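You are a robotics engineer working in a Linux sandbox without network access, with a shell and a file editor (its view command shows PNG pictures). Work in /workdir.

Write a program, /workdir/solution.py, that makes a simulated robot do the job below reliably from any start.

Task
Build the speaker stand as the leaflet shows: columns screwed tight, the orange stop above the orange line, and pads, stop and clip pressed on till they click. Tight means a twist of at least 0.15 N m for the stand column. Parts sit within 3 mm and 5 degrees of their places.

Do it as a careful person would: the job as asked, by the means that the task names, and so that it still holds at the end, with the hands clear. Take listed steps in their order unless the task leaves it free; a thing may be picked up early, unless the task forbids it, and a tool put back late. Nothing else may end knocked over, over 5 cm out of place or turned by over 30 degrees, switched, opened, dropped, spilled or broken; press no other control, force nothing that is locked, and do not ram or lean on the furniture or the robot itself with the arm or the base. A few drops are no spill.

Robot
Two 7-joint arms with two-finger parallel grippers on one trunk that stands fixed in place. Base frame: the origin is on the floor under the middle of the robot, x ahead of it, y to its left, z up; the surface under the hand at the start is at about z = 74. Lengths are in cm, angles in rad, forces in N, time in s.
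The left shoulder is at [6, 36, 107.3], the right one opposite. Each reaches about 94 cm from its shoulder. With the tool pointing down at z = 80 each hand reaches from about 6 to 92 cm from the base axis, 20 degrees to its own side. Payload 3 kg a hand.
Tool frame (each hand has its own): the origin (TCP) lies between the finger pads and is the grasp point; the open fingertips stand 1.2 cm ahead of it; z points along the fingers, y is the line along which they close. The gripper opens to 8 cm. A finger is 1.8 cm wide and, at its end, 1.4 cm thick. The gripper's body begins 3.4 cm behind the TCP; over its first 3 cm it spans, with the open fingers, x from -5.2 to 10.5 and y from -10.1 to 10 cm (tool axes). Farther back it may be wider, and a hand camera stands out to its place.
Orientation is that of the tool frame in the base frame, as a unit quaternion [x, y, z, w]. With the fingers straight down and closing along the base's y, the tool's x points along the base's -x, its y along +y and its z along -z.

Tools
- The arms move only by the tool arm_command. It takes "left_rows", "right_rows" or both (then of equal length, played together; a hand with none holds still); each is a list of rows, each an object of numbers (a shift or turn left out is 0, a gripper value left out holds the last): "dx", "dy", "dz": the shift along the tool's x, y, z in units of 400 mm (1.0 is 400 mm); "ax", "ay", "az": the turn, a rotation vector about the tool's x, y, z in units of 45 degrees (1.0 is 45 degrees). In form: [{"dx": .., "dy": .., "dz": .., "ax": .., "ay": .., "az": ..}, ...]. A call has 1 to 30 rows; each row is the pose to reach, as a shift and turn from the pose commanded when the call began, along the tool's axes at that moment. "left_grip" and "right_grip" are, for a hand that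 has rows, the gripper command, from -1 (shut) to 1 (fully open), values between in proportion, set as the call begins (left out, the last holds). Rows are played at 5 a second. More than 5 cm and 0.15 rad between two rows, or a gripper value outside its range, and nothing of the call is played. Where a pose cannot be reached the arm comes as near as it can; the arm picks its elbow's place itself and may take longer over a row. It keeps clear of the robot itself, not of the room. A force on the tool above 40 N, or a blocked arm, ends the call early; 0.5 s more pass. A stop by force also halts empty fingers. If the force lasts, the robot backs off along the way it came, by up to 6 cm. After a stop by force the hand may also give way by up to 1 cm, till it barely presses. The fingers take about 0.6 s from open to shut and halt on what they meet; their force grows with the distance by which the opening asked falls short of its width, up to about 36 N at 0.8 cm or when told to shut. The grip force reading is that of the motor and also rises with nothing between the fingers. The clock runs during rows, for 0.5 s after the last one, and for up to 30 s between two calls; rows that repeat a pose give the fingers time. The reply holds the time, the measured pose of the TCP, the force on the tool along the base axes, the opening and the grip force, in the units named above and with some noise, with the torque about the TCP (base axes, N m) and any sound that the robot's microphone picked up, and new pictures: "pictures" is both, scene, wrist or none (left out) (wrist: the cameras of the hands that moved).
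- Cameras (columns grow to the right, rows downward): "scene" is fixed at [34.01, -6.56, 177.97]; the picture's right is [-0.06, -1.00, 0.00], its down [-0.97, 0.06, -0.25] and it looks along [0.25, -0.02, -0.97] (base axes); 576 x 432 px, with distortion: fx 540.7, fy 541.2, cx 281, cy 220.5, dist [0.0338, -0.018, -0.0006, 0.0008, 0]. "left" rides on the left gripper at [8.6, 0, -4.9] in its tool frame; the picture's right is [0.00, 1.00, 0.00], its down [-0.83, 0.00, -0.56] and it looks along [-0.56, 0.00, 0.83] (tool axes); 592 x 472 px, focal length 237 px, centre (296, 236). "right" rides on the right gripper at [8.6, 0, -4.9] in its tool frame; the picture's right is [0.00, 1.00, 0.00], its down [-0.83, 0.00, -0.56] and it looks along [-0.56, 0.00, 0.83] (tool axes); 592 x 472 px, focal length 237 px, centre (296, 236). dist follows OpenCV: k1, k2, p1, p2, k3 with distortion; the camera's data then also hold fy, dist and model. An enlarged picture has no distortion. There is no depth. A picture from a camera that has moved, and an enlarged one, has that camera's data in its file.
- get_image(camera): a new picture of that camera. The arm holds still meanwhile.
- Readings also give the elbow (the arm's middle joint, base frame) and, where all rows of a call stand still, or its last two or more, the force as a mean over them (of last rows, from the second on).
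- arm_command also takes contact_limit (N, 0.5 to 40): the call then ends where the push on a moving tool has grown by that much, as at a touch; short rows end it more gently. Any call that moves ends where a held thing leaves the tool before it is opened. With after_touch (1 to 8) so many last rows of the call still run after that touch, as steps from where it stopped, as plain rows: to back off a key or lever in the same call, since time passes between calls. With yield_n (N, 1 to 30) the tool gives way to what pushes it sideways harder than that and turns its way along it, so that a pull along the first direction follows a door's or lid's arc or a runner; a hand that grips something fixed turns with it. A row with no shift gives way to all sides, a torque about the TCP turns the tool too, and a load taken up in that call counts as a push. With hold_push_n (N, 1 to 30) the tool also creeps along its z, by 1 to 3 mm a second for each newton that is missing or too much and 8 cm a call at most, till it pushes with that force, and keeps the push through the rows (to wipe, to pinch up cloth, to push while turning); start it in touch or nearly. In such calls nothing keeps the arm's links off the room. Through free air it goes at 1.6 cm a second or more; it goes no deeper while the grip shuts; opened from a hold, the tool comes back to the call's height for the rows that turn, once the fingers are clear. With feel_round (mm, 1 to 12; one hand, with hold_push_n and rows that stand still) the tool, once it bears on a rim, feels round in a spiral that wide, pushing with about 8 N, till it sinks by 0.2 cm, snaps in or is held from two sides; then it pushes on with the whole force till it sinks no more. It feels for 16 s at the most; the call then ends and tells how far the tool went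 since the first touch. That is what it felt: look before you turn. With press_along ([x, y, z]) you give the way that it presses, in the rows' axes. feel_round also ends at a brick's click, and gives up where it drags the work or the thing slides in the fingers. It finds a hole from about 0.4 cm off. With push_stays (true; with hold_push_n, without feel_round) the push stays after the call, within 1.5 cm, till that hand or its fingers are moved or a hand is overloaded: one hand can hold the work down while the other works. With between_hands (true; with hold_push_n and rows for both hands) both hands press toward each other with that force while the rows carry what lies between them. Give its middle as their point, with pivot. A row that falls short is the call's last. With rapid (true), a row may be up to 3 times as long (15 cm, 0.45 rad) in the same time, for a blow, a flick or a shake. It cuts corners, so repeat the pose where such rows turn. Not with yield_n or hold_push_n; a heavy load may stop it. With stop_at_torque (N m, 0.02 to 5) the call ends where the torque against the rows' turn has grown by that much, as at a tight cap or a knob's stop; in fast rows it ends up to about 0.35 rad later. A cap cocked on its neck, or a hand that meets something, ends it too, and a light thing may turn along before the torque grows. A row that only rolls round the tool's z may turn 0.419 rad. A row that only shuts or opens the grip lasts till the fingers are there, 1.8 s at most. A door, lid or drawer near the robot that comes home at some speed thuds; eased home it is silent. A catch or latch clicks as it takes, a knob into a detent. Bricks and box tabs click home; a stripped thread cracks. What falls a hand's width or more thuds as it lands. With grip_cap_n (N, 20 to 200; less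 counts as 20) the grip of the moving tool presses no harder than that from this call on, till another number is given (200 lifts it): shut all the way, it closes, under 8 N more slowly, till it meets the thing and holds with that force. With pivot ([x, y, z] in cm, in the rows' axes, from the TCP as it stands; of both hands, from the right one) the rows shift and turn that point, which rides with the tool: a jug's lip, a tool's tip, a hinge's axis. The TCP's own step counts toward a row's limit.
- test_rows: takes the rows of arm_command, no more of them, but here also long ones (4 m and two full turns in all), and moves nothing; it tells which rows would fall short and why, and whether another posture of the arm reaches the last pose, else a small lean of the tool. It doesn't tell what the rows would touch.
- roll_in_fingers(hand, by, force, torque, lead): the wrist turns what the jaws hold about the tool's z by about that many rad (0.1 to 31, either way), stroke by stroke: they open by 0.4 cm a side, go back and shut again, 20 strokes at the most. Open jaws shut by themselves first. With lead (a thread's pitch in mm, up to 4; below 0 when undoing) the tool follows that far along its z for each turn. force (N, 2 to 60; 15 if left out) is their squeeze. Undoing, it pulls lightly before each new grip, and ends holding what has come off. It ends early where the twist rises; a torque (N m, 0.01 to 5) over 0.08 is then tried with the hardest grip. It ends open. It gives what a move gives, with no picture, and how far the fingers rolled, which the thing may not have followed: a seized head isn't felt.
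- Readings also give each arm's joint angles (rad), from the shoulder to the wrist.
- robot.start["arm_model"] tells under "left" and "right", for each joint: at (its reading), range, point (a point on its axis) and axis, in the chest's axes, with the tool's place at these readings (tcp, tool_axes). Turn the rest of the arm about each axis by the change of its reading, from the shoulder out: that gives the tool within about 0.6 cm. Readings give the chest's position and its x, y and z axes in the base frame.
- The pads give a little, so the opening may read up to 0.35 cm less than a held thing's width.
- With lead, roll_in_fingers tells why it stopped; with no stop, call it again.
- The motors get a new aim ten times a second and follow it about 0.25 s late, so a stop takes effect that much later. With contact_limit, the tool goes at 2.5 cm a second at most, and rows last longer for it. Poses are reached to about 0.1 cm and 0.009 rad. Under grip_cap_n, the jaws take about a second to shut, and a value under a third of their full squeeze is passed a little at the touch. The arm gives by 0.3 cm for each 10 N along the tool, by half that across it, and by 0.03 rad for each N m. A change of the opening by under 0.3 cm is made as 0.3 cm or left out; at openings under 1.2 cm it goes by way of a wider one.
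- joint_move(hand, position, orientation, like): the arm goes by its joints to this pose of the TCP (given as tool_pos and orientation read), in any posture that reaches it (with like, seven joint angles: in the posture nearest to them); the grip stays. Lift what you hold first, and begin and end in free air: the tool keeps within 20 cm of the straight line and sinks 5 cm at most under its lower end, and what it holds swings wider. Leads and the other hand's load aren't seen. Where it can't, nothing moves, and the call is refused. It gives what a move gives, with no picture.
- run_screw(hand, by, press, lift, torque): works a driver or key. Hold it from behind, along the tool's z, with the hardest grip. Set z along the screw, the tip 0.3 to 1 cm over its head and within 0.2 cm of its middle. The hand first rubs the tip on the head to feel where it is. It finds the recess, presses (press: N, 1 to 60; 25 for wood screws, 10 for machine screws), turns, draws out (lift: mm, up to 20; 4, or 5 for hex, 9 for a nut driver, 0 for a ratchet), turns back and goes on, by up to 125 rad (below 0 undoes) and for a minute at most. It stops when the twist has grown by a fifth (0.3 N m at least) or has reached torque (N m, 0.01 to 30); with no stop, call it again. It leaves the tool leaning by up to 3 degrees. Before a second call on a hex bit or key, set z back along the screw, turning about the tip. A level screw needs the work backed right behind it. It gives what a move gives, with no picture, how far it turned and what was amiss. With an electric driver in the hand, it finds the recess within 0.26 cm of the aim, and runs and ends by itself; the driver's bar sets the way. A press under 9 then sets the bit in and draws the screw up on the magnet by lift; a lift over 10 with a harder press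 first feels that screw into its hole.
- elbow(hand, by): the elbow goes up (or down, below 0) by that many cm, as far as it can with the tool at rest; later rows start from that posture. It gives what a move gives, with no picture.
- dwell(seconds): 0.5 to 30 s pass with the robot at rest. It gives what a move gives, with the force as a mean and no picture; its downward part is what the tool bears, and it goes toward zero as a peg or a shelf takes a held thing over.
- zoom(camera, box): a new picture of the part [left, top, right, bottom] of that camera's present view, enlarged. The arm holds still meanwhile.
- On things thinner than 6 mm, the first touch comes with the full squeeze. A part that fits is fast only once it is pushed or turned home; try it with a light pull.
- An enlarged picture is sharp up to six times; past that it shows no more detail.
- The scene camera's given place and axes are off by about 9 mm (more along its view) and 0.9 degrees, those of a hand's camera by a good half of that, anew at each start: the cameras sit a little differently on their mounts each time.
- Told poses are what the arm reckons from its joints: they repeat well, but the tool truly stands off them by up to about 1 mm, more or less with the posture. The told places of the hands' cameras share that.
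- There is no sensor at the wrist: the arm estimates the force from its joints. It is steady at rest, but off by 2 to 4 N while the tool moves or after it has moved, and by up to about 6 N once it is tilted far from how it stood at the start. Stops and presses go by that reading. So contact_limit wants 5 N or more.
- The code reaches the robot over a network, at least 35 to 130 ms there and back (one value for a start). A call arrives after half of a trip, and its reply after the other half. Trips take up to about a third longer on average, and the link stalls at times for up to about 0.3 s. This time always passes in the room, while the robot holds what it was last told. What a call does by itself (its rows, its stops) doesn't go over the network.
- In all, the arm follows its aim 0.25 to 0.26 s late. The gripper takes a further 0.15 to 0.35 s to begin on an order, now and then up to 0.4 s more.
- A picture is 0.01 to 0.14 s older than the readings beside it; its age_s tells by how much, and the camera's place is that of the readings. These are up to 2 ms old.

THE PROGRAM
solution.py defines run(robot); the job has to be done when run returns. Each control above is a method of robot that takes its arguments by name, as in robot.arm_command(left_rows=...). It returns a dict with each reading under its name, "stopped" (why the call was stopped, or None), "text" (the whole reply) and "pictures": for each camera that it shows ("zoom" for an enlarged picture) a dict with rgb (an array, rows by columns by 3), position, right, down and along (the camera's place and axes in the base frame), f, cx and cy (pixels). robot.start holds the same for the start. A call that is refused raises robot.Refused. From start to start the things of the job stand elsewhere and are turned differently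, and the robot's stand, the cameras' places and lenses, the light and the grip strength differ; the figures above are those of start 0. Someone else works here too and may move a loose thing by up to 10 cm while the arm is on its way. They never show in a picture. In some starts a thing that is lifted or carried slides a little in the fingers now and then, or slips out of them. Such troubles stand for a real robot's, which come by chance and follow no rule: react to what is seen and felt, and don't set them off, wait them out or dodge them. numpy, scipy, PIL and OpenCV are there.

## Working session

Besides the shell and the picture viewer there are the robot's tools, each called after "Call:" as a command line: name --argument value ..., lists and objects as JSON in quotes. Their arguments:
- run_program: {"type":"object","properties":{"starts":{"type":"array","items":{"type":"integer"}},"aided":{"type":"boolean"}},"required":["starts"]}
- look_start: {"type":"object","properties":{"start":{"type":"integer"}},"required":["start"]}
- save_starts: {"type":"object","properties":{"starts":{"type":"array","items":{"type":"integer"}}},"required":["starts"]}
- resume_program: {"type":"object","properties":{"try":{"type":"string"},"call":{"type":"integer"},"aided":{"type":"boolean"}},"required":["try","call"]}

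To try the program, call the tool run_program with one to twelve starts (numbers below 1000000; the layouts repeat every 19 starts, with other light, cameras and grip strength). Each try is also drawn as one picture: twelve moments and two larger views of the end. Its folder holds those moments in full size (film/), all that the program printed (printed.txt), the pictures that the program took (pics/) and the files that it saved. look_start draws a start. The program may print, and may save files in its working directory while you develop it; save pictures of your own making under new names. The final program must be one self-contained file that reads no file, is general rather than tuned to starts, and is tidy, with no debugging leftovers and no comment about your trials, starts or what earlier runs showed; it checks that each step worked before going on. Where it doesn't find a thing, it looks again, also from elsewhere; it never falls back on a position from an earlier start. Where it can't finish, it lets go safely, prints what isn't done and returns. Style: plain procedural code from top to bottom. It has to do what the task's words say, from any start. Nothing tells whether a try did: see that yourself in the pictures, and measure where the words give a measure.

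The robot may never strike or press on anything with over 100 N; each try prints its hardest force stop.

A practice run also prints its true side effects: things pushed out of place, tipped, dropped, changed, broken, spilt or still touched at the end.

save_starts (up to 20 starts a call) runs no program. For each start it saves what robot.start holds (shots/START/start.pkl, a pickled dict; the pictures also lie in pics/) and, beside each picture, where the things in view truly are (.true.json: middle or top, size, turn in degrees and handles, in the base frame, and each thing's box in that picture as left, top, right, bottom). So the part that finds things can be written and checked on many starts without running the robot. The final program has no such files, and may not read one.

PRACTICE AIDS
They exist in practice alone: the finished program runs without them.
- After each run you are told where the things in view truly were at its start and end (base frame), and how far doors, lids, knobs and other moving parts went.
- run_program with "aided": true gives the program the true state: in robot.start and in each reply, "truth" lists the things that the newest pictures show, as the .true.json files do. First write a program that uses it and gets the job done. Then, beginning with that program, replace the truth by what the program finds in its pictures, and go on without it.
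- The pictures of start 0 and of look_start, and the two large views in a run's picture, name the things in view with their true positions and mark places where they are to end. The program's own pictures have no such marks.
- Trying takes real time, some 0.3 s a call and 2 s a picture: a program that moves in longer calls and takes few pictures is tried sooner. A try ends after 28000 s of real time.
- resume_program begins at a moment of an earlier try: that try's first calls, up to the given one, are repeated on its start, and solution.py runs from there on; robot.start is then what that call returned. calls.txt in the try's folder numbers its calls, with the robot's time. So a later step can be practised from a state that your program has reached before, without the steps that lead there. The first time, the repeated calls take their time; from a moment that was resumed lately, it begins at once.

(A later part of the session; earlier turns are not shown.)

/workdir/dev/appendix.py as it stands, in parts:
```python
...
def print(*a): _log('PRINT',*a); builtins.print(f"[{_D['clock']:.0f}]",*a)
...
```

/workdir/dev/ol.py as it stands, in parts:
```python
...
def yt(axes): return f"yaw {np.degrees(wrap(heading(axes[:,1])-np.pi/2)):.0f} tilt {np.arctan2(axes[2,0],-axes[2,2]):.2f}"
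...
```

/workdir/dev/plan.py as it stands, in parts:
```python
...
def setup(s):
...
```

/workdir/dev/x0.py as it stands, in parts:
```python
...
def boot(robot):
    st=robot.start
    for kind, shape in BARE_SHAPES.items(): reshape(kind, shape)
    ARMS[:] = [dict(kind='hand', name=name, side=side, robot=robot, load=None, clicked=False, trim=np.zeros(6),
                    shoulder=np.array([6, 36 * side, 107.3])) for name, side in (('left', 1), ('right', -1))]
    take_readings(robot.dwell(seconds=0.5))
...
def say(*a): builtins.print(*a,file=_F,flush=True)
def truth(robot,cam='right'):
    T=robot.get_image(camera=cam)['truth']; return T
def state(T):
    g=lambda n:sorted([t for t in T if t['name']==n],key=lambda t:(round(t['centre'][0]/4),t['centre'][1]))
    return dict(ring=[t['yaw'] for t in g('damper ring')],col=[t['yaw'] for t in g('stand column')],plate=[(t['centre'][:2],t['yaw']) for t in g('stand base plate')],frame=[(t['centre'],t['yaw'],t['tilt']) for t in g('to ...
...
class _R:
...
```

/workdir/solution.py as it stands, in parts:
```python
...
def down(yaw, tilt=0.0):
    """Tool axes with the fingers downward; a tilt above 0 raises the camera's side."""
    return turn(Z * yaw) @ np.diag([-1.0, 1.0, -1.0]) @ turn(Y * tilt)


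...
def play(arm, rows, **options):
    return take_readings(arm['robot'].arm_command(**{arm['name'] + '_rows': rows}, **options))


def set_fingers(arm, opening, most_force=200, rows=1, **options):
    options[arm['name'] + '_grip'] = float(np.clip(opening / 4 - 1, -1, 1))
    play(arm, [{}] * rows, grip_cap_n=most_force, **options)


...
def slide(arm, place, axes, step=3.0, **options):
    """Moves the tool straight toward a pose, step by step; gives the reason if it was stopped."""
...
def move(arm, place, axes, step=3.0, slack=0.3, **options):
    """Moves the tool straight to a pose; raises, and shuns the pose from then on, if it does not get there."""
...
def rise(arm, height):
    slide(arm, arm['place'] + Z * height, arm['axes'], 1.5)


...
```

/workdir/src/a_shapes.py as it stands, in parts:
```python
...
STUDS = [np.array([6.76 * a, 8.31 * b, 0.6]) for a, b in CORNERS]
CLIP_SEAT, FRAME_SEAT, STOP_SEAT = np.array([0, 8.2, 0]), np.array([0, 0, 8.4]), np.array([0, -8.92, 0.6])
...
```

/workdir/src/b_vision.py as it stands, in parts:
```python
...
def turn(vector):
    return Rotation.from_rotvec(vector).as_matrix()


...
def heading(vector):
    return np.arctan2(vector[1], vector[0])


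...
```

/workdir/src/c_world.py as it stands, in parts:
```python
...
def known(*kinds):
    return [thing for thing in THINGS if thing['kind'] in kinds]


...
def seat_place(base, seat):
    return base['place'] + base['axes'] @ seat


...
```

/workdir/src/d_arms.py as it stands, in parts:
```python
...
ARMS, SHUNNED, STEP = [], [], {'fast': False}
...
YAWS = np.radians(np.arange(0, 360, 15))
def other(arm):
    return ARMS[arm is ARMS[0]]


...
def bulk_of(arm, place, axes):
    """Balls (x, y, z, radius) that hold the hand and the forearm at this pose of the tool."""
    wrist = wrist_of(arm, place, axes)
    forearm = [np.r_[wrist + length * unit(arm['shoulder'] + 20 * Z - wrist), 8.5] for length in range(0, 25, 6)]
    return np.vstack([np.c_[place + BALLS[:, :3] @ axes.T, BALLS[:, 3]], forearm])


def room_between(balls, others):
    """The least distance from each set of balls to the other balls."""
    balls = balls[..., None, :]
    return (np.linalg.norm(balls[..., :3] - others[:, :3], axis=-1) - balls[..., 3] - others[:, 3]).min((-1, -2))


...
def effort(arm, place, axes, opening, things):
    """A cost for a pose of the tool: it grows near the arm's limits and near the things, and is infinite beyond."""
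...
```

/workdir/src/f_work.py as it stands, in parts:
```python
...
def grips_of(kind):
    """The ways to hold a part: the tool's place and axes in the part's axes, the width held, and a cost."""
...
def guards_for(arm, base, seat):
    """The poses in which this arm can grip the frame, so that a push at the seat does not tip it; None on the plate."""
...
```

```bash
cd /workdir; sleep 120; cut -c1-330 /tmp/p1.txt | tail -n +11; cat > dev/q.py <<'EOF'
import sys; sys.argv=['x','none']
exec(open('/workdir/dev/plan.py').read().split("kinds=sys.argv")[0])
for s in (0,5,6,7,8,9,18):
    setup(s); plate,frame=known('plate')[0],known('frame')[0]; print(s,plate['place'].round(1),round(np.degrees(heading(plate['axes'][:,0]))))
setup(0); plate,frame=known('plate')[0],known('frame')[0]
frame.update(place=seat_place(plate,FRAME_SEAT),axes=plate['axes'])
for kind,seat in [('pad',x) for x in STUDS]+[('stop',STOP_SEAT)]:
    print(kind,seat_place(frame,seat).round(1))
    for arm in ARMS:
        G=guards_for(other(arm),frame,seat); res=[]
        for at,grip,w,c in grips_of(kind):
            for ang in (YAWS if kind=='pad' else (0,np.pi)):
                A=frame['axes']@turn(Z*ang); pl,ax=seat_place(frame,seat)+A@at,A@grip
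                if -ax[2,2]<np.cos(0.9): continue
                e=effort(arm,pl,ax,w+1.1,[frame,plate])
                if e<np.inf and G:
                    own=np.vstack([bulk_of(arm,pl+h*Z,ax) for h in (-2,0,4)]); room=room_between(np.array([g[3] for g in G]),own); i=room.argmax()
                    res.append((round(float(room[i]),1),round(float(e)),yt(ax),'|',G[i][1].round(0).tolist(),yt(G[i][2])))
        print('  ',arm['name'],len(G),len(res),sorted(res,reverse=True)[:2])
EOF
python3 dev/q.py
```

```text
5 pad [7 r 135/-0.26>146/-0.26 w3 G1 -79/-0.25]2s [5 r 105/0.00>56/0.00 w3 G2 -79/-0.25]1s [5 l -105/-0.26>-124/-0.26 w3 G0 101/0.00]1s [12 l -105/-0.26>-49/-0.26 w3 G6 101/-0.25]1s 
5 stop [14 r -1/-0.26>11/-0.26 w7 G4 -79/-0.25]0s 
6 pad [7 r 137/-0.26>143/-0.26 w3 G1 -82/-0.25]2s [5 r 107/0.00>53/0.00 w3 G2 -82/-0.25]1s [5 l -103/-0.26>-127/-0.26 w3 G0 98/0.00]1s [9 l -103/-0.26>-37/-0.26 w3 G4 98/-0.25]1s 
6 stop [16 r 5/-0.26>8/-0.26 w7 G6 -82/-0.25]0s 
7 pad [5 r 107/0.00>117/0.00 w3 G2 -108/-0.25]2s [8 l -103/-0.26>-138/-0.26 w3 G1 72/-0.25]1s [8 r 137/-0.26>27/-0.26 w3 G3 -108/-0.25]1s [5 l -103/-0.26>-63/-0.26 w3 G0 72/0.00]1s 
7 stop [14 r 0/-0.26>162/-0.26 w7 G3 -108/-0.25]0s 
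8 pad [5 r 135/-0.26>115/-0.26 w3 G0 -110/0.00]1s [23 r 90/-0.26>130/-0.26 w3 G13 -110/-0.50]1s [17 r 105/-0.26>40/-0.26 w3 G11 160/0.25]1s [6 l -105/-0.26>-65/-0.26 w3 G1 70/0.00]1s 
8 stop [6 r 89/0.00>0/-0.26 down[-2. 21.]][28 l -90/-0.52>-20/-0.52 w7 G14 70/-0.25]1s 
9 pad [9 r 89/-0.26>125/-0.26 w3 G2 -85/-0.25]1s [34 l -76/0.52>155/0.52 w3 G19 95/-0.50]1s [18 r 104/-0.26>50/-0.26 w3 G13 -175/0.25]1s [15 l -61/-0.26>-55/-0.26 w3 G9 95/-0.25]1s 
9 stop [7 r 88/0.00>75/-0.26 down[-7. 24.]][6 r 75/0.00>75/-0.26 down[-7. 24.]][6 r 75/0.00>75/-0.26 down[-7. 24.]][6 r 75/0.00>75/-0.26 down[-7. 24.]][6 r 75/0.00>75/-0.26FAILED12s 
0 [ 70.7 -11.6  75.4] 70
5 [ 49.8 -15.   75.4] -79
6 [ 50.  -13.2  75.4] -82
7 [ 56.3 -12.4  75.4] 72
8 [ 67.  -17.2  75.4] -110
9 [ 70.3 -19.7  75.4] -85
18 [ 64.9 -20.8  75.4] -98
pad [65.2 -2.4 84.4]
   left 24 107 [(11.2, 16, 'yaw -50 tilt -0.79', '|', [78.0, -17.0, 84.0], 'yaw 70 tilt -0.50'), (11.2, 11, 'yaw -80 tilt -0.79', '|', [78.0, -17.0, 84.0], 'yaw 70 tilt -0.50')]
   right 6 103 [(-5.8, 17, 'yaw 25 tilt -0.79', '|', [75.0, -6.0, 84.0], 'yaw -20 tilt -0.25'), (-6.8, 10, 'yaw 40 tilt 0.52', '|', [70.0, -19.0, 84.0], 'yaw 160 tilt 0.50')]
pad [80.8 -8.1 84.4]
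   left 26 11 [(6.7, 12, 'yaw -80 tilt -0.79', '|', [62.0, -11.0, 84.0], 'yaw 70 tilt -0.50'), (4.3, 14, 'yaw -65 tilt -0.79', '|', [62.0, -11.0, 84.0], 'yaw 70 tilt -0.50')]
   right 23 55 [(-1.1, 9, 'yaw -80 tilt 0.26', '|', [64.0, -6.0, 84.0], 'yaw -110 tilt -0.50'), (-1.1, 8, 'yaw 100 tilt -0.26', '|', [64.0, -6.0, 84.0], 'yaw -110 tilt -0.50')]
pad [ 60.6 -15.1  84.4]
   left 24 88 [(4.7, 17, 'yaw -50 tilt -0.79', '|', [78.0, -17.0, 84.0], 'yaw 70 tilt -0.50'), (4.5, 17, 'yaw -65 tilt -0.79', '|', [78.0, -17.0, 84.0], 'yaw 70 tilt -0.50')]
   right 6 125 [(5.8, 11, 'yaw 40 tilt -0.79', '|', [75.0, -6.0, 84.0], 'yaw -20 tilt -0.25'), (5.7, 10, 'yaw 55 tilt -0.79', '|', [75.0, -6.0, 84.0], 'yaw -20 tilt -0.25')]
pad [ 76.2 -20.8  84.4]
   left 26 2 [(-7.9, 20, 'yaw 145 tilt 0.79', '|', [62.0, -11.0, 84.0], 'yaw 70 tilt -0.50'), (-9.9, 16, 'yaw 160 tilt 0.79', '|', [67.0, -17.0, 84.0], 'yaw -20 tilt 0.50')]
   right 23 95 [(11.2, 12, 'yaw 115 tilt -0.79', '|', [64.0, -6.0, 84.0], 'yaw -110 tilt -0.50'), (11.2, 11, 'yaw 100 tilt -0.79', '|', [64.0, -6.0, 84.0], 'yaw -110 tilt -0.50')]
stop [ 79.1 -14.7  84.4]
   left 26 8 [(-3.8, 8, 'yaw -20 tilt -0.52', '|', [62.0, -11.0, 84.0], 'yaw 70 tilt -0.50'), (-3.8, 6, 'yaw 160 tilt 0.52', '|', [62.0, -11.0, 84.0], 'yaw 70 tilt -0.50')]
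   right 23 25 [(5.0, 7, 'yaw 70 tilt -0.79', '|', [64.0, -6.0, 84.0], 'yaw -110 tilt -0.50'), (3.3, 2, 'yaw 70 tilt -0.52', '|', [64.0, -6.0, 84.0], 'yaw -110 tilt -0.50')]
```

```bash
cd /workdir; cat > dev/x1.py <<'EOF'
def run(robot):
    robot=_R(robot); boot(robot); L,R=ARMS; rng=np.random.default_rng(3)
    rise(R,5); T=truth(robot)
    def frame_of(T):
        f=[t for t in T if t['name']=='top frame'][0]; return f,turn(Z*np.radians(f['yaw']))
    def one(how):
        nonlocal T
        robot.hits=[]
        f,A=frame_of(T); c=np.r_[f['centre'][:2],84.4]
        if f['centre'][2]>84.7: return False
        spot=c+A@[4.48,-8.4,0]
        move(L,np.r_[spot[:2],88],down(np.radians(-137)),slack=1)
        p=c+A@[rng.uniform(-2.5,2.5),8.41,0]+np.r_[rng.normal(0,0.12,2),0]
        if how=='grip':
            axes=down(np.radians(f['yaw']-180+rng.normal(0,0.4)),-0.25); place=p-0.3*Z-0.3*axes[:,2]
            move(R,np.r_[R['place'][:2],90],R['axes'],slack=1);move(R,np.r_[place[:2],90],axes,slack=1); set_fingers(R,4.7); move(R,place+2.2*Z,axes,slack=1); slide(R,place,axes,0.3,contact_limit=8)
            set_fingers(R,0,rows=8,yield_n=3)
        else:
            axes=down(np.radians(rng.uniform(-30,60)),rng.choice([-0.25,-0.5])); place=p-axes@[0.95*np.sign(-axes[2,0].round(2)),0,1.2]+Z*rng.normal(0,0.08)
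            move(R,np.r_[R['place'][:2],90],R['axes'],slack=1);move(R,np.r_[place[:2],90],axes,slack=1); set_fingers(R,0); move(R,place+0.8*Z,axes,slack=1); slide(R,place,axes,0.15)
        r=robot.dwell(seconds=0.5); F0=r['right_contact_force']; dz=R['place']-place; f0=frame_of(truth(robot))[0]
        move(L,np.r_[spot[:2],86.7],L['axes'],slack=1)
        slide(L,np.r_[spot[:2],85.6],L['axes'],0.15,contact_limit=6); z=L['place'][2]
        r=play(L,[{}]*14,hold_push_n=28,press_along=(-L['axes'][2]).tolist()); F1,FL=r['right_contact_force'],r['left_contact_force']; z1=L['place'][2]
        f1=frame_of(truth(robot))[0]
        r=play(L,[{}]*12,hold_push_n=2,press_along=(-L['axes'][2]).tolist()); F2=r['left_contact_force']
        rise(L,2); o=R['opening']
        if how=='grip': set_fingers(R,4.7)
        rise(R,4)
        a=state(T); T=truth(robot); b=state(T)
        mv=np.linalg.norm(np.subtract(a['plate'][0][0],b['plate'][0][0])) if a['plate'] and b['plate'] else -1
        say('H',how,'off',dz.round(2).tolist(),'F0',F0,'F1',F1,'FL',FL[2],F2[2],'z',z,z1,'fr',f0['centre'][2],f0['tilt'],f1['centre'][2],f1['tilt'],'o',o,'hits',robot.hits,'mv',round(mv,2),'ring',b['ring'])
        return True
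    for k in range(45):
        for how in ('hover','grip'):
            if not one(how): return
EOF
cat src/*.py dev/x0.py dev/x1.py > solution.py; python3 -m py_compile solution.py; sed -i 's/load=None, clicked=False, trim/load=None, trim/' dev/x0.py
```

```text
(no output)
```

Call:
resume_program --try "015_start1" --call 520 --aided true

```text
start 1: the program crashed; ended at 1232 s after 24 calls; force stops 0; side effects: stand pad is still touched; picture: runs/019_start1/film.png
truly, at the start (base frame, cm): stand base plate middle [45.4, -22.9, 75.1], turned 88.0 degrees; top frame middle [49.2, -49.8, 76.5], turned -83.0 degrees; damper ring middle [53.1, 15.8, 75.1], turned -86.0 degrees; damper ring middle [53.5, 9.8, 75.1], turned -86.0 degrees; damper ring middle [54.0, 3.8, 75.1], turned -86.0 degrees; damper ring middle [54.5, -2.1, 75.1], turned -86.0 degrees; stand column middle [62.5, 16.5, 79.6], turned -86.0 degrees; cork pad middle [44.1, 15.1, 75.1], turned -86.0 degrees; stand column middle [63.0, 10.6, 79.6], turned -86.0 degrees; cork pad middle [44.5, 9.1, 75.1], turned -86.0 degrees; stand column middle [63.5, 4.6, 79.6], turned -86.0 degrees; cork pad middle [45.0, 3.1, 75.1], turned -86.0 degrees; stand column middle [63.9, -1.4, 79.6], turned -86.0 degrees; cork pad middle [45.5, -2.8, 75.1], turned -86.0 degrees; front stop middle [63.2, -43.0, 75.7], turned -83.0 degrees; cable clip middle [63.5, -49.1, 75.2], turned 89.0 degrees
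truly, at the end (base frame, cm): stand base plate middle [45.3, -23.0, 75.1], turned 88.0 degrees; top frame middle [45.3, -23.1, 84.5], turned 88.0 degrees; damper ring middle [49.8, -29.9, 83.1], turned -88.0 degrees; damper ring middle [40.3, -29.7, 83.1], turned -56.0 degrees; damper ring middle [50.4, -16.5, 83.1], turned -58.0 degrees; damper ring middle [40.8, -16.1, 83.1], turned -72.0 degrees; stand column middle [40.7, -16.1, 79.7], turned -161.0 degrees; cork pad middle [53.4, -30.2, 85.1], turned -147.0 degrees; stand column middle [50.3, -16.5, 79.7], turned -96.0 degrees; cork pad middle [36.8, -29.5, 85.1], turned -133.0 degrees; stand column middle [40.2, -29.6, 79.7], turned -132.0 degrees; cork pad middle [54.0, -18.9, 87.4], turned -88.0 degrees; stand column middle [49.8, -30.0, 79.7], turned -111.0 degrees; cork pad middle [45.5, -2.8, 75.1], turned -86.0 degrees; front stop middle [63.2, -43.0, 75.7], turned -83.0 degrees; cable clip middle [37.1, -22.8, 76.8], turned 89.0 degrees
Traceback (most recent call last):
  File "solution.py", line 1209, in run
    if not one(how): return
           ~~~^^^^^
  File "solution.py", line 1189, in one
    move(R,np.r_[R['place'][:2],90],R['axes'],slack=1);move(R,np.r_[place[:2],90],axes,slack=1); set_fingers(R,4.7); move(R,place+2.2*Z,axes,slack=1); slide(R,place,axes,0.3,contact_limit=8)
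                                                       ~~~~^^^^^^^^^^^^^^^^^^^^^^^^^^^^^^^^^^^^
  File "solution.py", line 547, in move
    raise RuntimeError(f"the {arm['name']} hand did not get to its place")
RuntimeError: the right hand did not get to its place
```

```bash
cd /workdir; cat runs/019_start1/out.txt | cut -c1-260; sed -i "s/f\['yaw'\]-180+rng/f['yaw']+rng/; s/down(np.radians(-137)),slack/down(np.radians(-137),-0.26),slack/; s/spot=c+A@\[4.48,-8.4,0\]/spot=c+A@[4.48,-8.4,0]-down(np.radians(-137),-0.26)[:,2]*0.85/" dev/x1.py; cat src/*.py dev/x0.py dev/x1.py > solution.py; python3 -m py_compile solution.py
```

```text
H hover off [0.02, 0.03, 0.06] F0 [1.4, 0.6, 4.8] F1 [2.5, 0.7, 6.1] FL 28.7 3.3 z 85.83 85.73 fr 84.5 0 84.5 0 o 0.0 hits [] mv 0.0 ring [-56.0, -72.0, -88.0, -58.0]
      . 1230.1 r 16 [37.01, -23.79, 90.0] F [-0.7, 2.4, -0.1] T [-0.32, -0.18, 0.0] o 0.0 otherF [-0.6, 1.5, -1.0] ['right hand out of reach, approached as far as the arm can: row 9 (row 9: the arm would meet the other arm; sho']
      . 1230.9 r 8 [37.01, -23.79, 90.0] F [-0.7, 2.6, 0.1] T [-0.33, -0.17, -0.01] o 0.0 otherF [-0.5, 1.5, -0.9] ['right hand out of reach, approached as far as the arm can: row 1 (row 1: the arm would meet the other arm; sho']
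      . 1231.7 r 9 [37.01, -23.79, 90.0] F [-0.7, 2.4, 0.0] T [-0.32, -0.17, 0.0] o 0.0 otherF [-0.5, 1.4, -1.0] ['right hand out of reach, approached as far as the arm can: row 1 (row 1: the arm would meet the other arm; sho']
```

```bash
cd /workdir; python3 - <<'EOF'
s=open('dev/x1.py').read()
a="        move(L,np.r_[spot[:2],88],down(np.radians(-137),-0.26),slack=1)\n"
assert a in s
s=s.replace(a,"        move(L,np.r_[spot[:2]+[5,12],89],down(np.radians(-137),-0.26),slack=1)\n")
s=s.replace("        move(L,np.r_[spot[:2],86.7]","        move(L,np.r_[spot[:2],88],L['axes'],slack=1)\n        move(L,np.r_[spot[:2],86.7]")
s=s.replace("            if not one(how): return","            try:\n                if not one(how): return\n            except RuntimeError as e:\n                say('ERR',e); set_fingers(R,4.7); rise(R,4); rise(L,2)")
open('dev/x1.py','w').write(s)
EOF
cat src/*.py dev/x0.py dev/x1.py > solution.py; python3 -m py_compile solution.py
```

```text
(no output)
```

Call:
resume_program --try "015_start1" --call 520 --aided true

```text
start 1: the program ran to its end; ended at 2901 s after 1155 calls; force stops 3, the hardest at 135 N; side effects: stand frame is still touched; stand pad is still touched; picture: runs/020_start1/film.png
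truly, at the start (base frame, cm): stand base plate middle [45.4, -22.9, 75.1], turned 88.0 degrees; top frame middle [49.2, -49.8, 76.5], turned -83.0 degrees; damper ring middle [53.1, 15.8, 75.1], turned -86.0 degrees; damper ring middle [53.5, 9.8, 75.1], turned -86.0 degrees; damper ring middle [54.0, 3.8, 75.1], turned -86.0 degrees; damper ring middle [54.5, -2.1, 75.1], turned -86.0 degrees; stand column middle [62.5, 16.5, 79.6], turned -86.0 degrees; cork pad middle [44.1, 15.1, 75.1], turned -86.0 degrees; stand column middle [63.0, 10.6, 79.6], turned -86.0 degrees; cork pad middle [44.5, 9.1, 75.1], turned -86.0 degrees; stand column middle [63.5, 4.6, 79.6], turned -86.0 degrees; cork pad middle [45.0, 3.1, 75.1], turned -86.0 degrees; stand column middle [63.9, -1.4, 79.6], turned -86.0 degrees; cork pad middle [45.5, -2.8, 75.1], turned -86.0 degrees; front stop middle [63.2, -43.0, 75.7], turned -83.0 degrees; cable clip middle [63.5, -49.1, 75.2], turned 89.0 degrees
truly, at the end (base frame, cm): stand base plate middle [45.4, -23.3, 75.1], turned 86.0 degrees; top frame middle [40.3, -27.4, 95.2], turned 84.0 degrees; damper ring middle [49.8, -30.3, 83.1], turned -175.0 degrees; damper ring middle [40.2, -29.7, 83.1], turned -81.0 degrees; damper ring middle [50.5, -16.8, 83.1], turned -63.0 degrees; stand column middle [41.0, -16.2, 79.7], turned -165.0 degrees; cork pad middle [41.4, -36.7, 100.5], turned -139.0 degrees; stand column middle [50.6, -16.8, 79.7], turned -103.0 degrees; cork pad middle [36.8, -30.8, 85.6], turned -118.0 degrees; stand column middle [40.2, -29.7, 79.7], turned -134.0 degrees; cork pad middle [54.0, -19.2, 86.1], turned -90.0 degrees; stand column middle [49.7, -30.3, 79.7], turned -119.0 degrees; cork pad middle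 [45.5, -2.8, 75.1], turned -86.0 degrees; front stop middle [63.2, -43.0, 75.7], turned -83.0 degrees; cable clip middle [37.2, -22.8, 76.8], turned 87.0 degrees; speaker stand leaflet middle [83.3, -22.1, 87.3], turned -85.0 degrees
```

```bash
cd /workdir; cut -c1-235 runs/020_start1/out.txt | sed 's/ ring.*//'
```

```text
H hover off [-0.02, -0.05, 0.02] F0 [1.8, 0.6, 1.7] F1 [3.3, -0.6, 6.2] FL 27.3 2.6 z 86.16 86.0 fr 84.5 0 84.6 1 o 0.0 hits [] mv 0.0
H grip off [-0.02, -0.04, 0.04] F0 [-1.4, 0.9, -0.2] F1 [1.5, 0.3, 4.0] FL 28.4 1.8 z 86.11 85.97 fr 84.5 0 84.6 1 o 3.17 hits [] mv 0.0
H hover off [0.02, 0.07, 0.11] F0 [3.0, 2.3, 3.5] F1 [4.4, 0.2, 7.2] FL 26.7 2.8 z 86.08 85.94 fr 84.5 0 84.6 1 o 0.0 hits [] mv 0.0
H grip off [-0.07, 0.05, -0.04] F0 [-0.9, 1.8, 3.4] F1 [2.8, 1.5, 4.4] FL 29.0 2.1 z 85.99 85.72 fr 84.5 0 84.5 0 o 3.19 hits [] mv 0.0
H hover off [0.05, 0.01, 0.02] F0 [1.2, 1.6, -0.8] F1 [2.5, 0.6, 2.8] FL 28.2 1.8 z 86.0 85.7 fr 84.5 0 84.6 1 o 0.0 hits [] mv 0.0
H grip off [-0.11, -0.04, 0.01] F0 [-1.7, 3.2, 1.4] F1 [2.8, 0.6, 4.4] FL 28.8 2.1 z 86.13 85.95 fr 84.5 0 84.6 1 o 3.17 hits [] mv 0.0
H hover off [-0.01, -0.04, -0.0] F0 [1.1, 1.7, 1.2] F1 [1.1, 1.5, 4.7] FL 28.1 2.5 z 85.76 85.7 fr 84.5 0 84.6 1 o 0.0 hits [] mv 0.0
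H grip off [-0.05, 0.0, 0.04] F0 [-2.6, 1.4, -0.6] F1 [1.0, -0.3, 1.3] FL 28.5 1.7 z 85.89 85.72 fr 84.5 0 84.5 1 o 3.19 hits [] mv 0.0
H hover off [0.0, 0.02, 0.11] F0 [-1.4, 1.9, 3.3] F1 [0.5, 0.4, 4.5] FL 29.4 1.2 z 85.76 85.71 fr 84.5 0 84.5 0 o 0.0 hits [] mv 0.0
H grip off [-0.07, -0.06, -0.02] F0 [-2.0, 3.3, 0.9] F1 [2.8, 0.6, 1.4] FL 27.8 1.2 z 86.0 85.72 fr 84.5 0 84.5 0 o 3.19 hits [] mv 0.0
H hover off [-0.02, 0.0, -0.05] F0 [0.0, 1.4, 1.3] F1 [1.9, 0.2, 4.5] FL 28.2 2.3 z 85.76 85.69 fr 84.5 0 84.6 1 o 0.0 hits [] mv 0.0
H grip off [0.02, -0.03, -0.02] F0 [1.1, 1.5, 0.1] F1 [5.1, 3.4, 0.1] FL 28.3 2.3 z 85.8 85.68 fr 84.5 0 84.6 1 o 3.17 hits [] mv 0.2
H hover off [-0.06, -0.01, 0.08] F0 [-0.3, 1.4, 5.2] F1 [0.9, 1.6, 3.5] FL 28.5 1.0 z 86.1 85.7 fr 84.5 0 84.5 0 o 0.0 hits [] mv 0.0
H grip off [0.17, 0.05, 0.07] F0 [1.0, 0.8, 0.2] F1 [3.9, 1.0, 1.1] FL 27.9 1.8 z 86.03 85.69 fr 84.5 0 84.5 1 o 3.17 hits [] mv 0.0
      . 1596.2 l 12 [54.23, -19.07, 85.76] F [1.7, 0.0, -0.2] T [0.05, 0.52, 0.06] o 2.92 otherF [1.2, 0.6, -0.1] ['stops so far: 1, the hardest at 40 N', 'the force on the tool passed its limit at 40 N (the readings are from after the
H hover off [-0.03, -0.04, 0.06] F0 [1.3, 0.9, 2.9] F1 [3.3, 1.0, 4.0] FL 28.6 -0.2 z 85.76 85.73 fr 84.5 0 84.5 0 o 0.0 hits [40] mv 0.0
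H grip off [0.06, 0.04, -0.01] F0 [1.6, 0.2, 1.1] F1 [2.2, 2.4, 2.9] FL 27.7 3.7 z 85.79 85.71 fr 84.5 0 84.5 0 o 3.19 hits [] mv 0.0
H hover off [0.03, -0.0, -0.05] F0 [0.5, 1.2, 0.7] F1 [1.3, 0.5, 3.6] FL 27.4 1.9 z 85.75 85.7 fr 84.5 0 84.5 0 o 0.0 hits [] mv 0.0
H grip off [0.01, 0.0, -0.0] F0 [0.8, 1.2, -0.4] F1 [3.3, 1.1, 2.3] FL 28.0 1.4 z 85.76 85.72 fr 84.5 0 84.5 0 o 3.17 hits [] mv 0.0
H hover off [-0.01, 0.01, 0.06] F0 [0.9, 2.5, 4.2] F1 [2.6, 2.4, 6.0] FL 27.2 1.8 z 85.77 85.73 fr 84.5 0 84.5 0 o 0.0 hits [] mv 0.0
H grip off [-0.06, -0.01, -0.01] F0 [0.0, 1.7, 0.5] F1 [2.9, 0.8, 3.4] FL 28.1 1.7 z 85.76 85.69 fr 84.5 0 84.5 1 o 3.17 hits [] mv 0.0
H hover off [0.07, -0.05, 0.02] F0 [-0.1, 1.9, 4.3] F1 [0.4, 0.8, 4.2] FL 27.7 1.8 z 85.78 85.72 fr 84.5 0 84.5 0 o 0.0 hits [] mv 0.0
H grip off [0.04, -0.02, 0.03] F0 [-0.2, 0.7, 1.6] F1 [2.2, 0.5, 4.0] FL 28.8 1.7 z 85.76 85.69 fr 84.5 0 84.5 0 o 3.19 hits [] mv 0.0
H hover off [-0.07, -0.0, 0.02] F0 [0.5, 2.4, -0.1] F1 [0.5, 2.2, 1.6] FL 27.4 1.0 z 85.79 85.67 fr 84.5 0 84.6 1 o 0.0 hits [] mv 0.1
H grip off [-0.16, 0.05, -0.02] F0 [0.0, 1.9, 1.7] F1 [1.8, 1.4, 4.0] FL 28.0 1.8 z 85.98 85.69 fr 84.5 0 84.5 1 o 3.19 hits [] mv 0.0
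H hover off [-0.03, -0.02, 0.12] F0 [-1.4, 1.3, 7.5] F1 [0.9, 0.7, 6.6] FL 28.0 1.5 z 85.77 85.74 fr 84.5 0 84.5 0 o 0.0 hits [] mv 0.0
H grip off [0.05, 0.06, -0.0] F0 [-0.5, 0.8, 0.6] F1 [2.6, 0.8, 2.6] FL 28.4 2.4 z 85.78 85.72 fr 84.5 0 84.5 0 o 3.17 hits [] mv 0.0
H hover off [0.01, 0.04, 0.0] F0 [0.8, 1.6, -0.1] F1 [2.3, 1.4, 2.0] FL 27.9 2.3 z 85.8 85.67 fr 84.5 0 84.6 1 o 0.0 hits [] mv 0.0
H grip off [-0.12, 0.04, -0.03] F0 [0.4, 0.8, 0.4] F1 [0.4, 2.0, 1.0] FL 27.9 2.2 z 85.75 85.71 fr 84.5 0 84.5 1 o 3.17 hits [] mv 0.0
H hover off [0.08, 0.08, 0.03] F0 [-0.5, 1.2, 0.6] F1 [0.8, 0.4, 3.5] FL 28.0 2.1 z 86.03 85.69 fr 84.5 0 84.6 1 o 0.0 hits [] mv 0.0
H grip off [0.04, 0.04, 0.02] F0 [0.1, 0.7, 0.7] F1 [3.5, 0.5, 3.1] FL 27.0 2.4 z 85.76 85.72 fr 84.5 0 84.5 0 o 3.19 hits [] mv 0.0
H hover off [0.06, 0.06, 0.06] F0 [1.5, 0.5, 0.6] F1 [2.9, 0.8, 3.9] FL 29.2 2.0 z 85.78 85.69 fr 84.5 0 84.6 1 o 0.0 hits [] mv 0.0
H grip off [-0.0, -0.03, -0.03] F0 [-0.9, 1.1, 0.7] F1 [1.3, 0.6, 2.9] FL 27.9 3.2 z 85.76 85.71 fr 84.5 0 84.6 1 o 3.17 hits [] mv 0.0
H hover off [-0.05, -0.04, 0.05] F0 [-0.9, 1.4, 4.1] F1 [0.4, 1.1, 4.7] FL 27.2 2.6 z 85.78 85.73 fr 84.5 0 84.5 1 o 0.0 hits [] mv 0.0
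H grip off [0.04, 0.02, 0.06] F0 [-0.2, 1.0, 0.5] F1 [2.1, 0.6, 3.4] FL 28.3 2.0 z 85.8 85.71 fr 84.5 0 84.5 1 o 3.17 hits [] mv 0.0
H hover off [-0.05, -0.04, 0.15] F0 [-0.3, 0.3, 9.9] F1 [1.6, -0.1, 8.5] FL 27.8 2.9 z 85.78 85.75 fr 84.5 0 84.5 0 o 0.0 hits [] mv 0.0
H grip off [0.01, -0.01, 0.02] F0 [-0.2, 0.5, 0.9] F1 [3.6, 0.1, 2.5] FL 26.9 2.2 z 85.78 85.71 fr 84.5 0 84.5 0 o 3.17 hits [] mv 0.0
H hover off [0.05, 0.01, 0.03] F0 [-0.1, 0.6, 0.8] F1 [1.0, 0.3, 4.1] FL 27.8 2.1 z 85.79 85.7 fr 84.5 0 84.6 1 o 0.0 hits [] mv 0.0
H grip off [0.02, -0.05, -0.01] F0 [0.0, 1.2, 2.1] F1 [3.9, 0.4, 3.7] FL 28.8 3.4 z 85.79 85.7 fr 84.5 0 84.5 1 o 3.17 hits [] mv 0.0
H hover off [-0.03, -0.04, -0.01] F0 [0.0, 1.7, -0.3] F1 [1.6, 1.4, 2.6] FL 27.7 3.1 z 85.77 85.72 fr 84.5 0 84.6 1 o 0.0 hits [] mv 0.0
H grip off [-0.04, -0.03, -0.04] F0 [-1.7, 1.0, 2.0] F1 [2.2, 0.6, 3.4] FL 27.5 3.2 z 85.77 85.72 fr 84.5 0 84.5 0 o 3.19 hits [] mv 0.0
      . 2289.4 r 3 [37.29, -22.69, 85.9] F [0.3, 1.3, 1.0] T [-0.09, 0.09, 0.18] o 0.97 otherF [0.8, -0.1, -0.8] ['stops so far: 2, the hardest at 135 N', 'the force on the tool passed its limit at 135 N (the readings are from after th
H hover off [-0.03, 0.08, 0.1] F0 [-0.8, 1.4, 3.7] F1 [0.2, 1.2, 5.2] FL 27.6 2.1 z 85.78 85.73 fr 84.5 0 84.5 0 o 0.0 hits [135] mv 0.14
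H grip off [-0.15, 0.0, -0.03] F0 [-3.4, 2.7, 2.0] F1 [-2.8, 2.0, 3.2] FL 28.2 2.5 z 85.78 85.69 fr 84.5 0 84.6 1 o 3.17 hits [] mv 0.0
H hover off [-0.04, 0.04, 0.12] F0 [0.7, 1.2, 4.7] F1 [1.5, 1.7, 4.3] FL 28.9 1.9 z 85.78 85.71 fr 84.5 0 84.5 1 o 0.0 hits [] mv 0.0
H grip off [0.15, 0.08, 0.02] F0 [3.0, -2.0, 0.4] F1 [6.4, -0.7, 2.1] FL 27.9 0.7 z 85.76 85.7 fr 84.5 0 84.5 1 o 3.19 hits [] mv 0.0
H hover off [0.09, 0.0, 0.02] F0 [-0.7, 1.4, 4.5] F1 [2.0, 2.8, 4.2] FL 29.1 2.6 z 85.76 85.74 fr 84.5 0 84.5 0 o 0.0 hits [] mv 0.0
H grip off [0.03, 0.03, 0.07] F0 [0.2, 0.9, 0.9] F1 [2.5, 1.3, 4.1] FL 27.6 2.4 z 85.79 85.71 fr 84.5 0 84.5 1 o 3.17 hits [] mv 0.0
H hover off [0.02, 0.02, -0.03] F0 [0.9, 2.7, 1.9] F1 [2.7, 3.0, 4.4] FL 28.4 2.1 z 85.79 85.69 fr 84.5 0 84.6 1 o 0.0 hits [] mv 0.0
H grip off [0.14, -0.02, -0.01] F0 [0.0, 1.1, 0.7] F1 [3.7, 1.8, 2.5] FL 28.4 2.1 z 85.77 85.7 fr 84.5 0 84.5 0 o 3.19 hits [] mv 0.0
H hover off [-0.07, -0.06, 0.02] F0 [-0.4, 1.4, 1.5] F1 [1.3, 0.0, 4.4] FL 28.5 3.0 z 86.11 85.7 fr 84.5 0 84.5 1 o 0.0 hits [] mv 0.0
H grip off [0.14, -0.1, 0.03] F0 [-0.2, 1.4, 2.8] F1 [1.4, 1.2, 3.2] FL 27.9 1.2 z 86.05 85.71 fr 84.5 0 84.5 0 o 3.17 hits [] mv 0.0
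H hover off [-0.03, -0.01, -0.08] F0 [1.5, -0.2, 0.5] F1 [2.5, 0.3, 2.8] FL 28.4 3.6 z 85.78 85.67 fr 84.5 0 84.6 1 o 0.0 hits [] mv 0.0
H grip off [0.07, -0.03, -0.0] F0 [0.0, 1.1, 1.2] F1 [2.7, 1.4, 3.2] FL 29.1 2.8 z 85.75 85.7 fr 84.5 0 84.5 0 o 3.19 hits [] mv 0.1
H hover off [-0.02, -0.03, 0.01] F0 [0.5, 1.4, 1.7] F1 [0.9, 1.4, 4.4] FL 27.0 2.6 z 85.78 85.72 fr 84.5 0 84.5 1 o 0.0 hits [] mv 0.0
H grip off [0.01, -0.01, 0.04] F0 [0.8, 0.0, 1.3] F1 [4.1, 2.3, 3.6] FL 28.2 2.3 z 85.78 85.7 fr 84.5 0 84.5 0 o 3.17 hits [] mv 0.0
H hover off [0.02, 0.06, 0.02] F0 [0.0, 1.8, 1.2] F1 [1.3, 2.4, 3.9] FL 28.1 2.1 z 85.76 85.7 fr 84.5 0 84.6 1 o 0.0 hits [] mv 0.0
H grip off [0.06, -0.03, -0.05] F0 [0.4, 0.6, 0.7] F1 [5.9, 1.0, 2.9] FL 27.9 1.2 z 85.78 85.73 fr 84.5 0 84.5 0 o 3.19 hits [] mv 0.0
H hover off [0.0, 0.07, -0.02] F0 [-0.2, 2.0, 1.0] F1 [1.8, 2.3, 4.3] FL 27.1 0.2 z 85.77 85.69 fr 84.5 0 84.6 1 o 0.0 hits [] mv 0.0
H grip off [0.02, 0.0, 0.05] F0 [-0.5, 0.7, 0.8] F1 [3.1, 1.5, 2.2] FL 28.7 1.7 z 85.77 85.7 fr 84.5 0 84.5 1 o 3.17 hits [] mv 0.0
H hover off [0.05, -0.01, 0.05] F0 [0.0, 0.8, 1.8] F1 [1.8, 1.6, 4.2] FL 27.9 2.4 z 85.76 85.72 fr 84.5 0 84.6 1 o 0.0 hits [] mv 0.0
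H grip off [0.02, -0.03, 0.01] F0 [1.4, 0.8, 1.1] F1 [3.7, 2.2, 3.2] FL 29.6 1.9 z 85.78 85.73 fr 84.5 0 84.5 1 o 3.19 hits [] mv 0.0
H hover off [0.01, 0.02, 0.04] F0 [-0.2, 2.0, 3.4] F1 [0.7, 1.5, 4.5] FL 26.9 1.8 z 85.79 85.71 fr 84.5 0 84.5 0 o 0.0 hits [] mv 0.0
H grip off [0.11, 0.01, 0.01] F0 [1.9, -0.4, 1.6] F1 [2.5, -0.2, 3.4] FL 28.1 0.8 z 86.12 85.73 fr 84.5 0 84.5 0 o 3.17 hits [] mv 0.0
      . 2867.0 l 14 [54.3, -19.2, 85.76] F [0.0, 0.4, 2.7] T [0.27, 0.29, 0.21] o 2.92 otherF [1.5, 0.6, 1.0] ['stops so far: 3, the hardest at 135 N', 'the force on the tool passed its limit at 40 N (the readings are from after the st
H hover off [0.05, -0.05, 0.01] F0 [0.1, 0.8, 4.1] F1 [1.5, 0.6, 1.0] FL 2.7 2.1 z 85.77 85.76 fr 84.5 0 84.5 0 o 0.0 hits [40] mv 0.0
H grip off [0.05, 0.02, -0.13] F0 [1.1, 1.4, 0.0] F1 [1.5, -0.3, 0.3] FL 28.5 2.8 z 85.59 84.8 fr 93.5 73 93.5 73 o 0.82 hits [] mv 0.14
```

View /workdir/runs/020_start1/film.png

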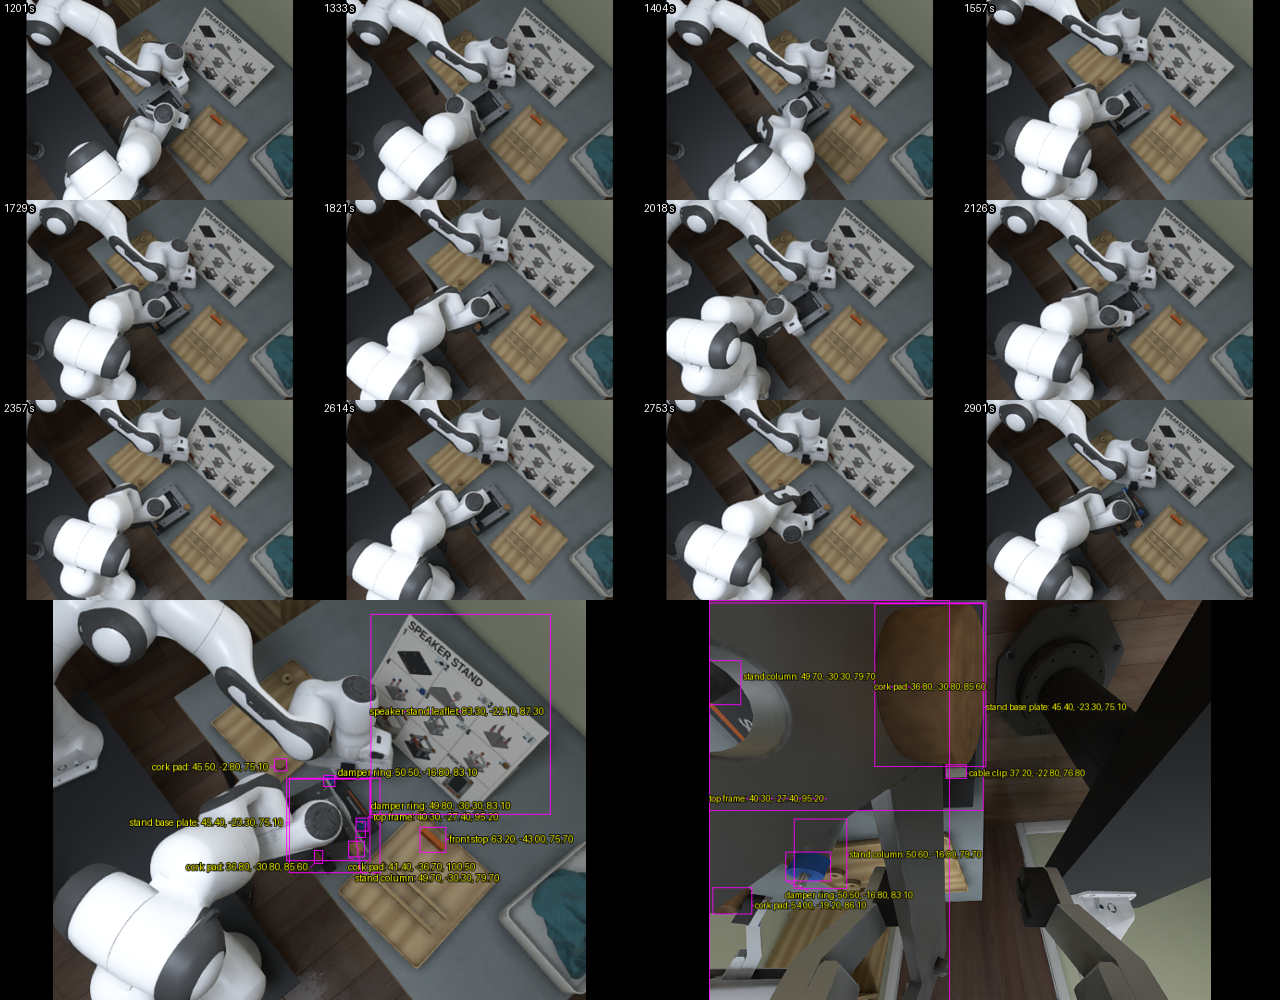

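```bash
cd /workdir; cat > dev/x1.py <<'EOF'
def run(robot):
    robot=_R(robot); boot(robot); L,R=ARMS; rng=np.random.default_rng(2)
    slide(L,L['place']+12*Z+30*Y,L['axes'])
    T=truth(robot)
    def one(roll,tilt,force=12):
        nonlocal T
        robot.hits=[]
        f=[t for t in T if t['name']=='top frame'][0]; A=turn(Z*np.radians(f['yaw']))
        p=np.r_[f['centre'][:2],84.4]+A@[-6.7,rng.uniform(-1,1),0]+np.r_[rng.normal(0,0.08,2),0]
        yaw=rng.uniform(20,80)
        axes=down(np.radians(yaw),tilt)@turn(X*roll); place=p-axes@[0.95*np.sign(-axes[2,0].round(2)),1.0*np.sign(-axes[2,1].round(2)),1.2]
        slide(R,np.r_[R['place'][:2],88],R['axes']); slide(R,np.r_[place[:2],88],axes)
        slide(R,place+0.6*Z,axes); slide(R,place-0.4*Z,axes,0.15,contact_limit=6)
        z=R['place'][2]-place[2]
        d=-R['axes'][2]*force*0.03/40; r=play(R,[dict(dx=d[0]*k,dy=d[1]*k,dz=d[2]*k) for k in (0.33,0.66,1,1,1,1)])
        Fs=[]
        for _ in range(3):
            r=play(L,[{}]); Fs.append(r['right_contact_force'][2])
        z2=R['place'][2]-place[2]
        slide(R,R['place']+0.8*Z,axes,0.1); o=R['opening']
        if o>0.1: set_fingers(R,0)
        a=state(T); T=truth(robot); b=state(T)
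        mv=np.linalg.norm(np.subtract(a['plate'][0][0],b['plate'][0][0])) if a['plate'] and b['plate'] else -1
        say('H',roll,tilt,round(yaw),'| z',round(z,2),round(z2,2),'F',np.median(Fs).round(1),'sd',np.std(Fs).round(1),'o',o,'hits',robot.hits,'mv',round(mv,2))
    for k in range(25):
        for c in [(0.1,-0.25),(-0.1,-0.25),(0.11,-0.4),(0.2,-0.25)]: one(*c)
    for k in range(30): one(0,-0.25)
EOF
cat src/*.py dev/x0.py dev/x1.py > solution.py; python3 -m py_compile solution.py
cat > dev/sum.py <<'EOF'
import sys,collections,numpy as np
R=collections.defaultdict(list); n=0
for l in open(f'/workdir/runs/{sys.argv[1]}/out.txt'):
    if l.startswith('H '):
        n+=1; p=l.split(); g=lambda k,j=1:float(p[p.index(k)+j])
        R[tuple(p[1:3])].append((n,g('z',2),g('F'),g('sd'),g('o'),eval(l.split('hits ')[1].split(' mv')[0]),g('mv')))
for k,v in R.items():
    print(k,len(v),'z',np.percentile([x[1] for x in v],[10,50,90]).round(2),'F',np.median([x[2] for x in v]),'hits',[(x[0],x[5]) for x in v if x[5]],'sd>1:',sum(x[3]>1 for x in v),'pried',sum(x[4]>0.1 for x in v),'moved',[(x[0],x[6]) for x in v if x[6]>0.15])
EOF
```

```text
(no output)
```

Call:
resume_program --try "015_start1" --call 520 --aided true

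```text
start 1: the program ran to its end; ended at 2750 s after 1303 calls; force stops 17, the hardest at 304 N; side effects: stand pad is still touched; picture: runs/021_start1/film.png
truly, at the start (base frame, cm): stand base plate middle [45.4, -22.9, 75.1], turned 88.0 degrees; top frame middle [49.2, -49.8, 76.5], turned -83.0 degrees; damper ring middle [53.1, 15.8, 75.1], turned -86.0 degrees; damper ring middle [53.5, 9.8, 75.1], turned -86.0 degrees; damper ring middle [54.0, 3.8, 75.1], turned -86.0 degrees; damper ring middle [54.5, -2.1, 75.1], turned -86.0 degrees; stand column middle [62.5, 16.5, 79.6], turned -86.0 degrees; cork pad middle [44.1, 15.1, 75.1], turned -86.0 degrees; stand column middle [63.0, 10.6, 79.6], turned -86.0 degrees; cork pad middle [44.5, 9.1, 75.1], turned -86.0 degrees; stand column middle [63.5, 4.6, 79.6], turned -86.0 degrees; cork pad middle [45.0, 3.1, 75.1], turned -86.0 degrees; stand column middle [63.9, -1.4, 79.6], turned -86.0 degrees; cork pad middle [45.5, -2.8, 75.1], turned -86.0 degrees; front stop middle [63.2, -43.0, 75.7], turned -83.0 degrees; cable clip middle [63.5, -49.1, 75.2], turned 89.0 degrees
truly, at the end (base frame, cm): stand base plate middle [45.7, -22.9, 75.1], turned 89.0 degrees; top frame middle [45.8, -22.9, 84.5], turned 89.0 degrees; damper ring middle [50.5, -29.7, 83.1], turned -83.0 degrees; damper ring middle [40.9, -29.6, 83.1], turned -52.0 degrees; damper ring middle [41.0, -16.1, 83.1], turned -50.0 degrees; stand column middle [41.0, -16.1, 79.7], turned -145.0 degrees; cork pad middle [54.0, -29.7, 85.1], turned -146.0 degrees; stand column middle [50.6, -16.2, 79.7], turned -41.0 degrees; cork pad middle [37.4, -29.5, 85.1], turned -131.0 degrees; stand column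 middle [40.8, -29.6, 79.7], turned -127.0 degrees; cork pad middle [54.0, 13.4, 101.1], turned -135.0 degrees; stand column middle [50.4, -29.7, 79.7], turned -112.0 degrees; cork pad middle [45.5, -2.8, 75.1], turned -86.0 degrees; front stop middle [63.2, -43.0, 75.7], turned -83.0 degrees; cable clip middle [37.5, -22.8, 76.8], turned 90.0 degrees; frame tray middle [52.7, -49.3, 74.9], turned -83.0 degrees
```

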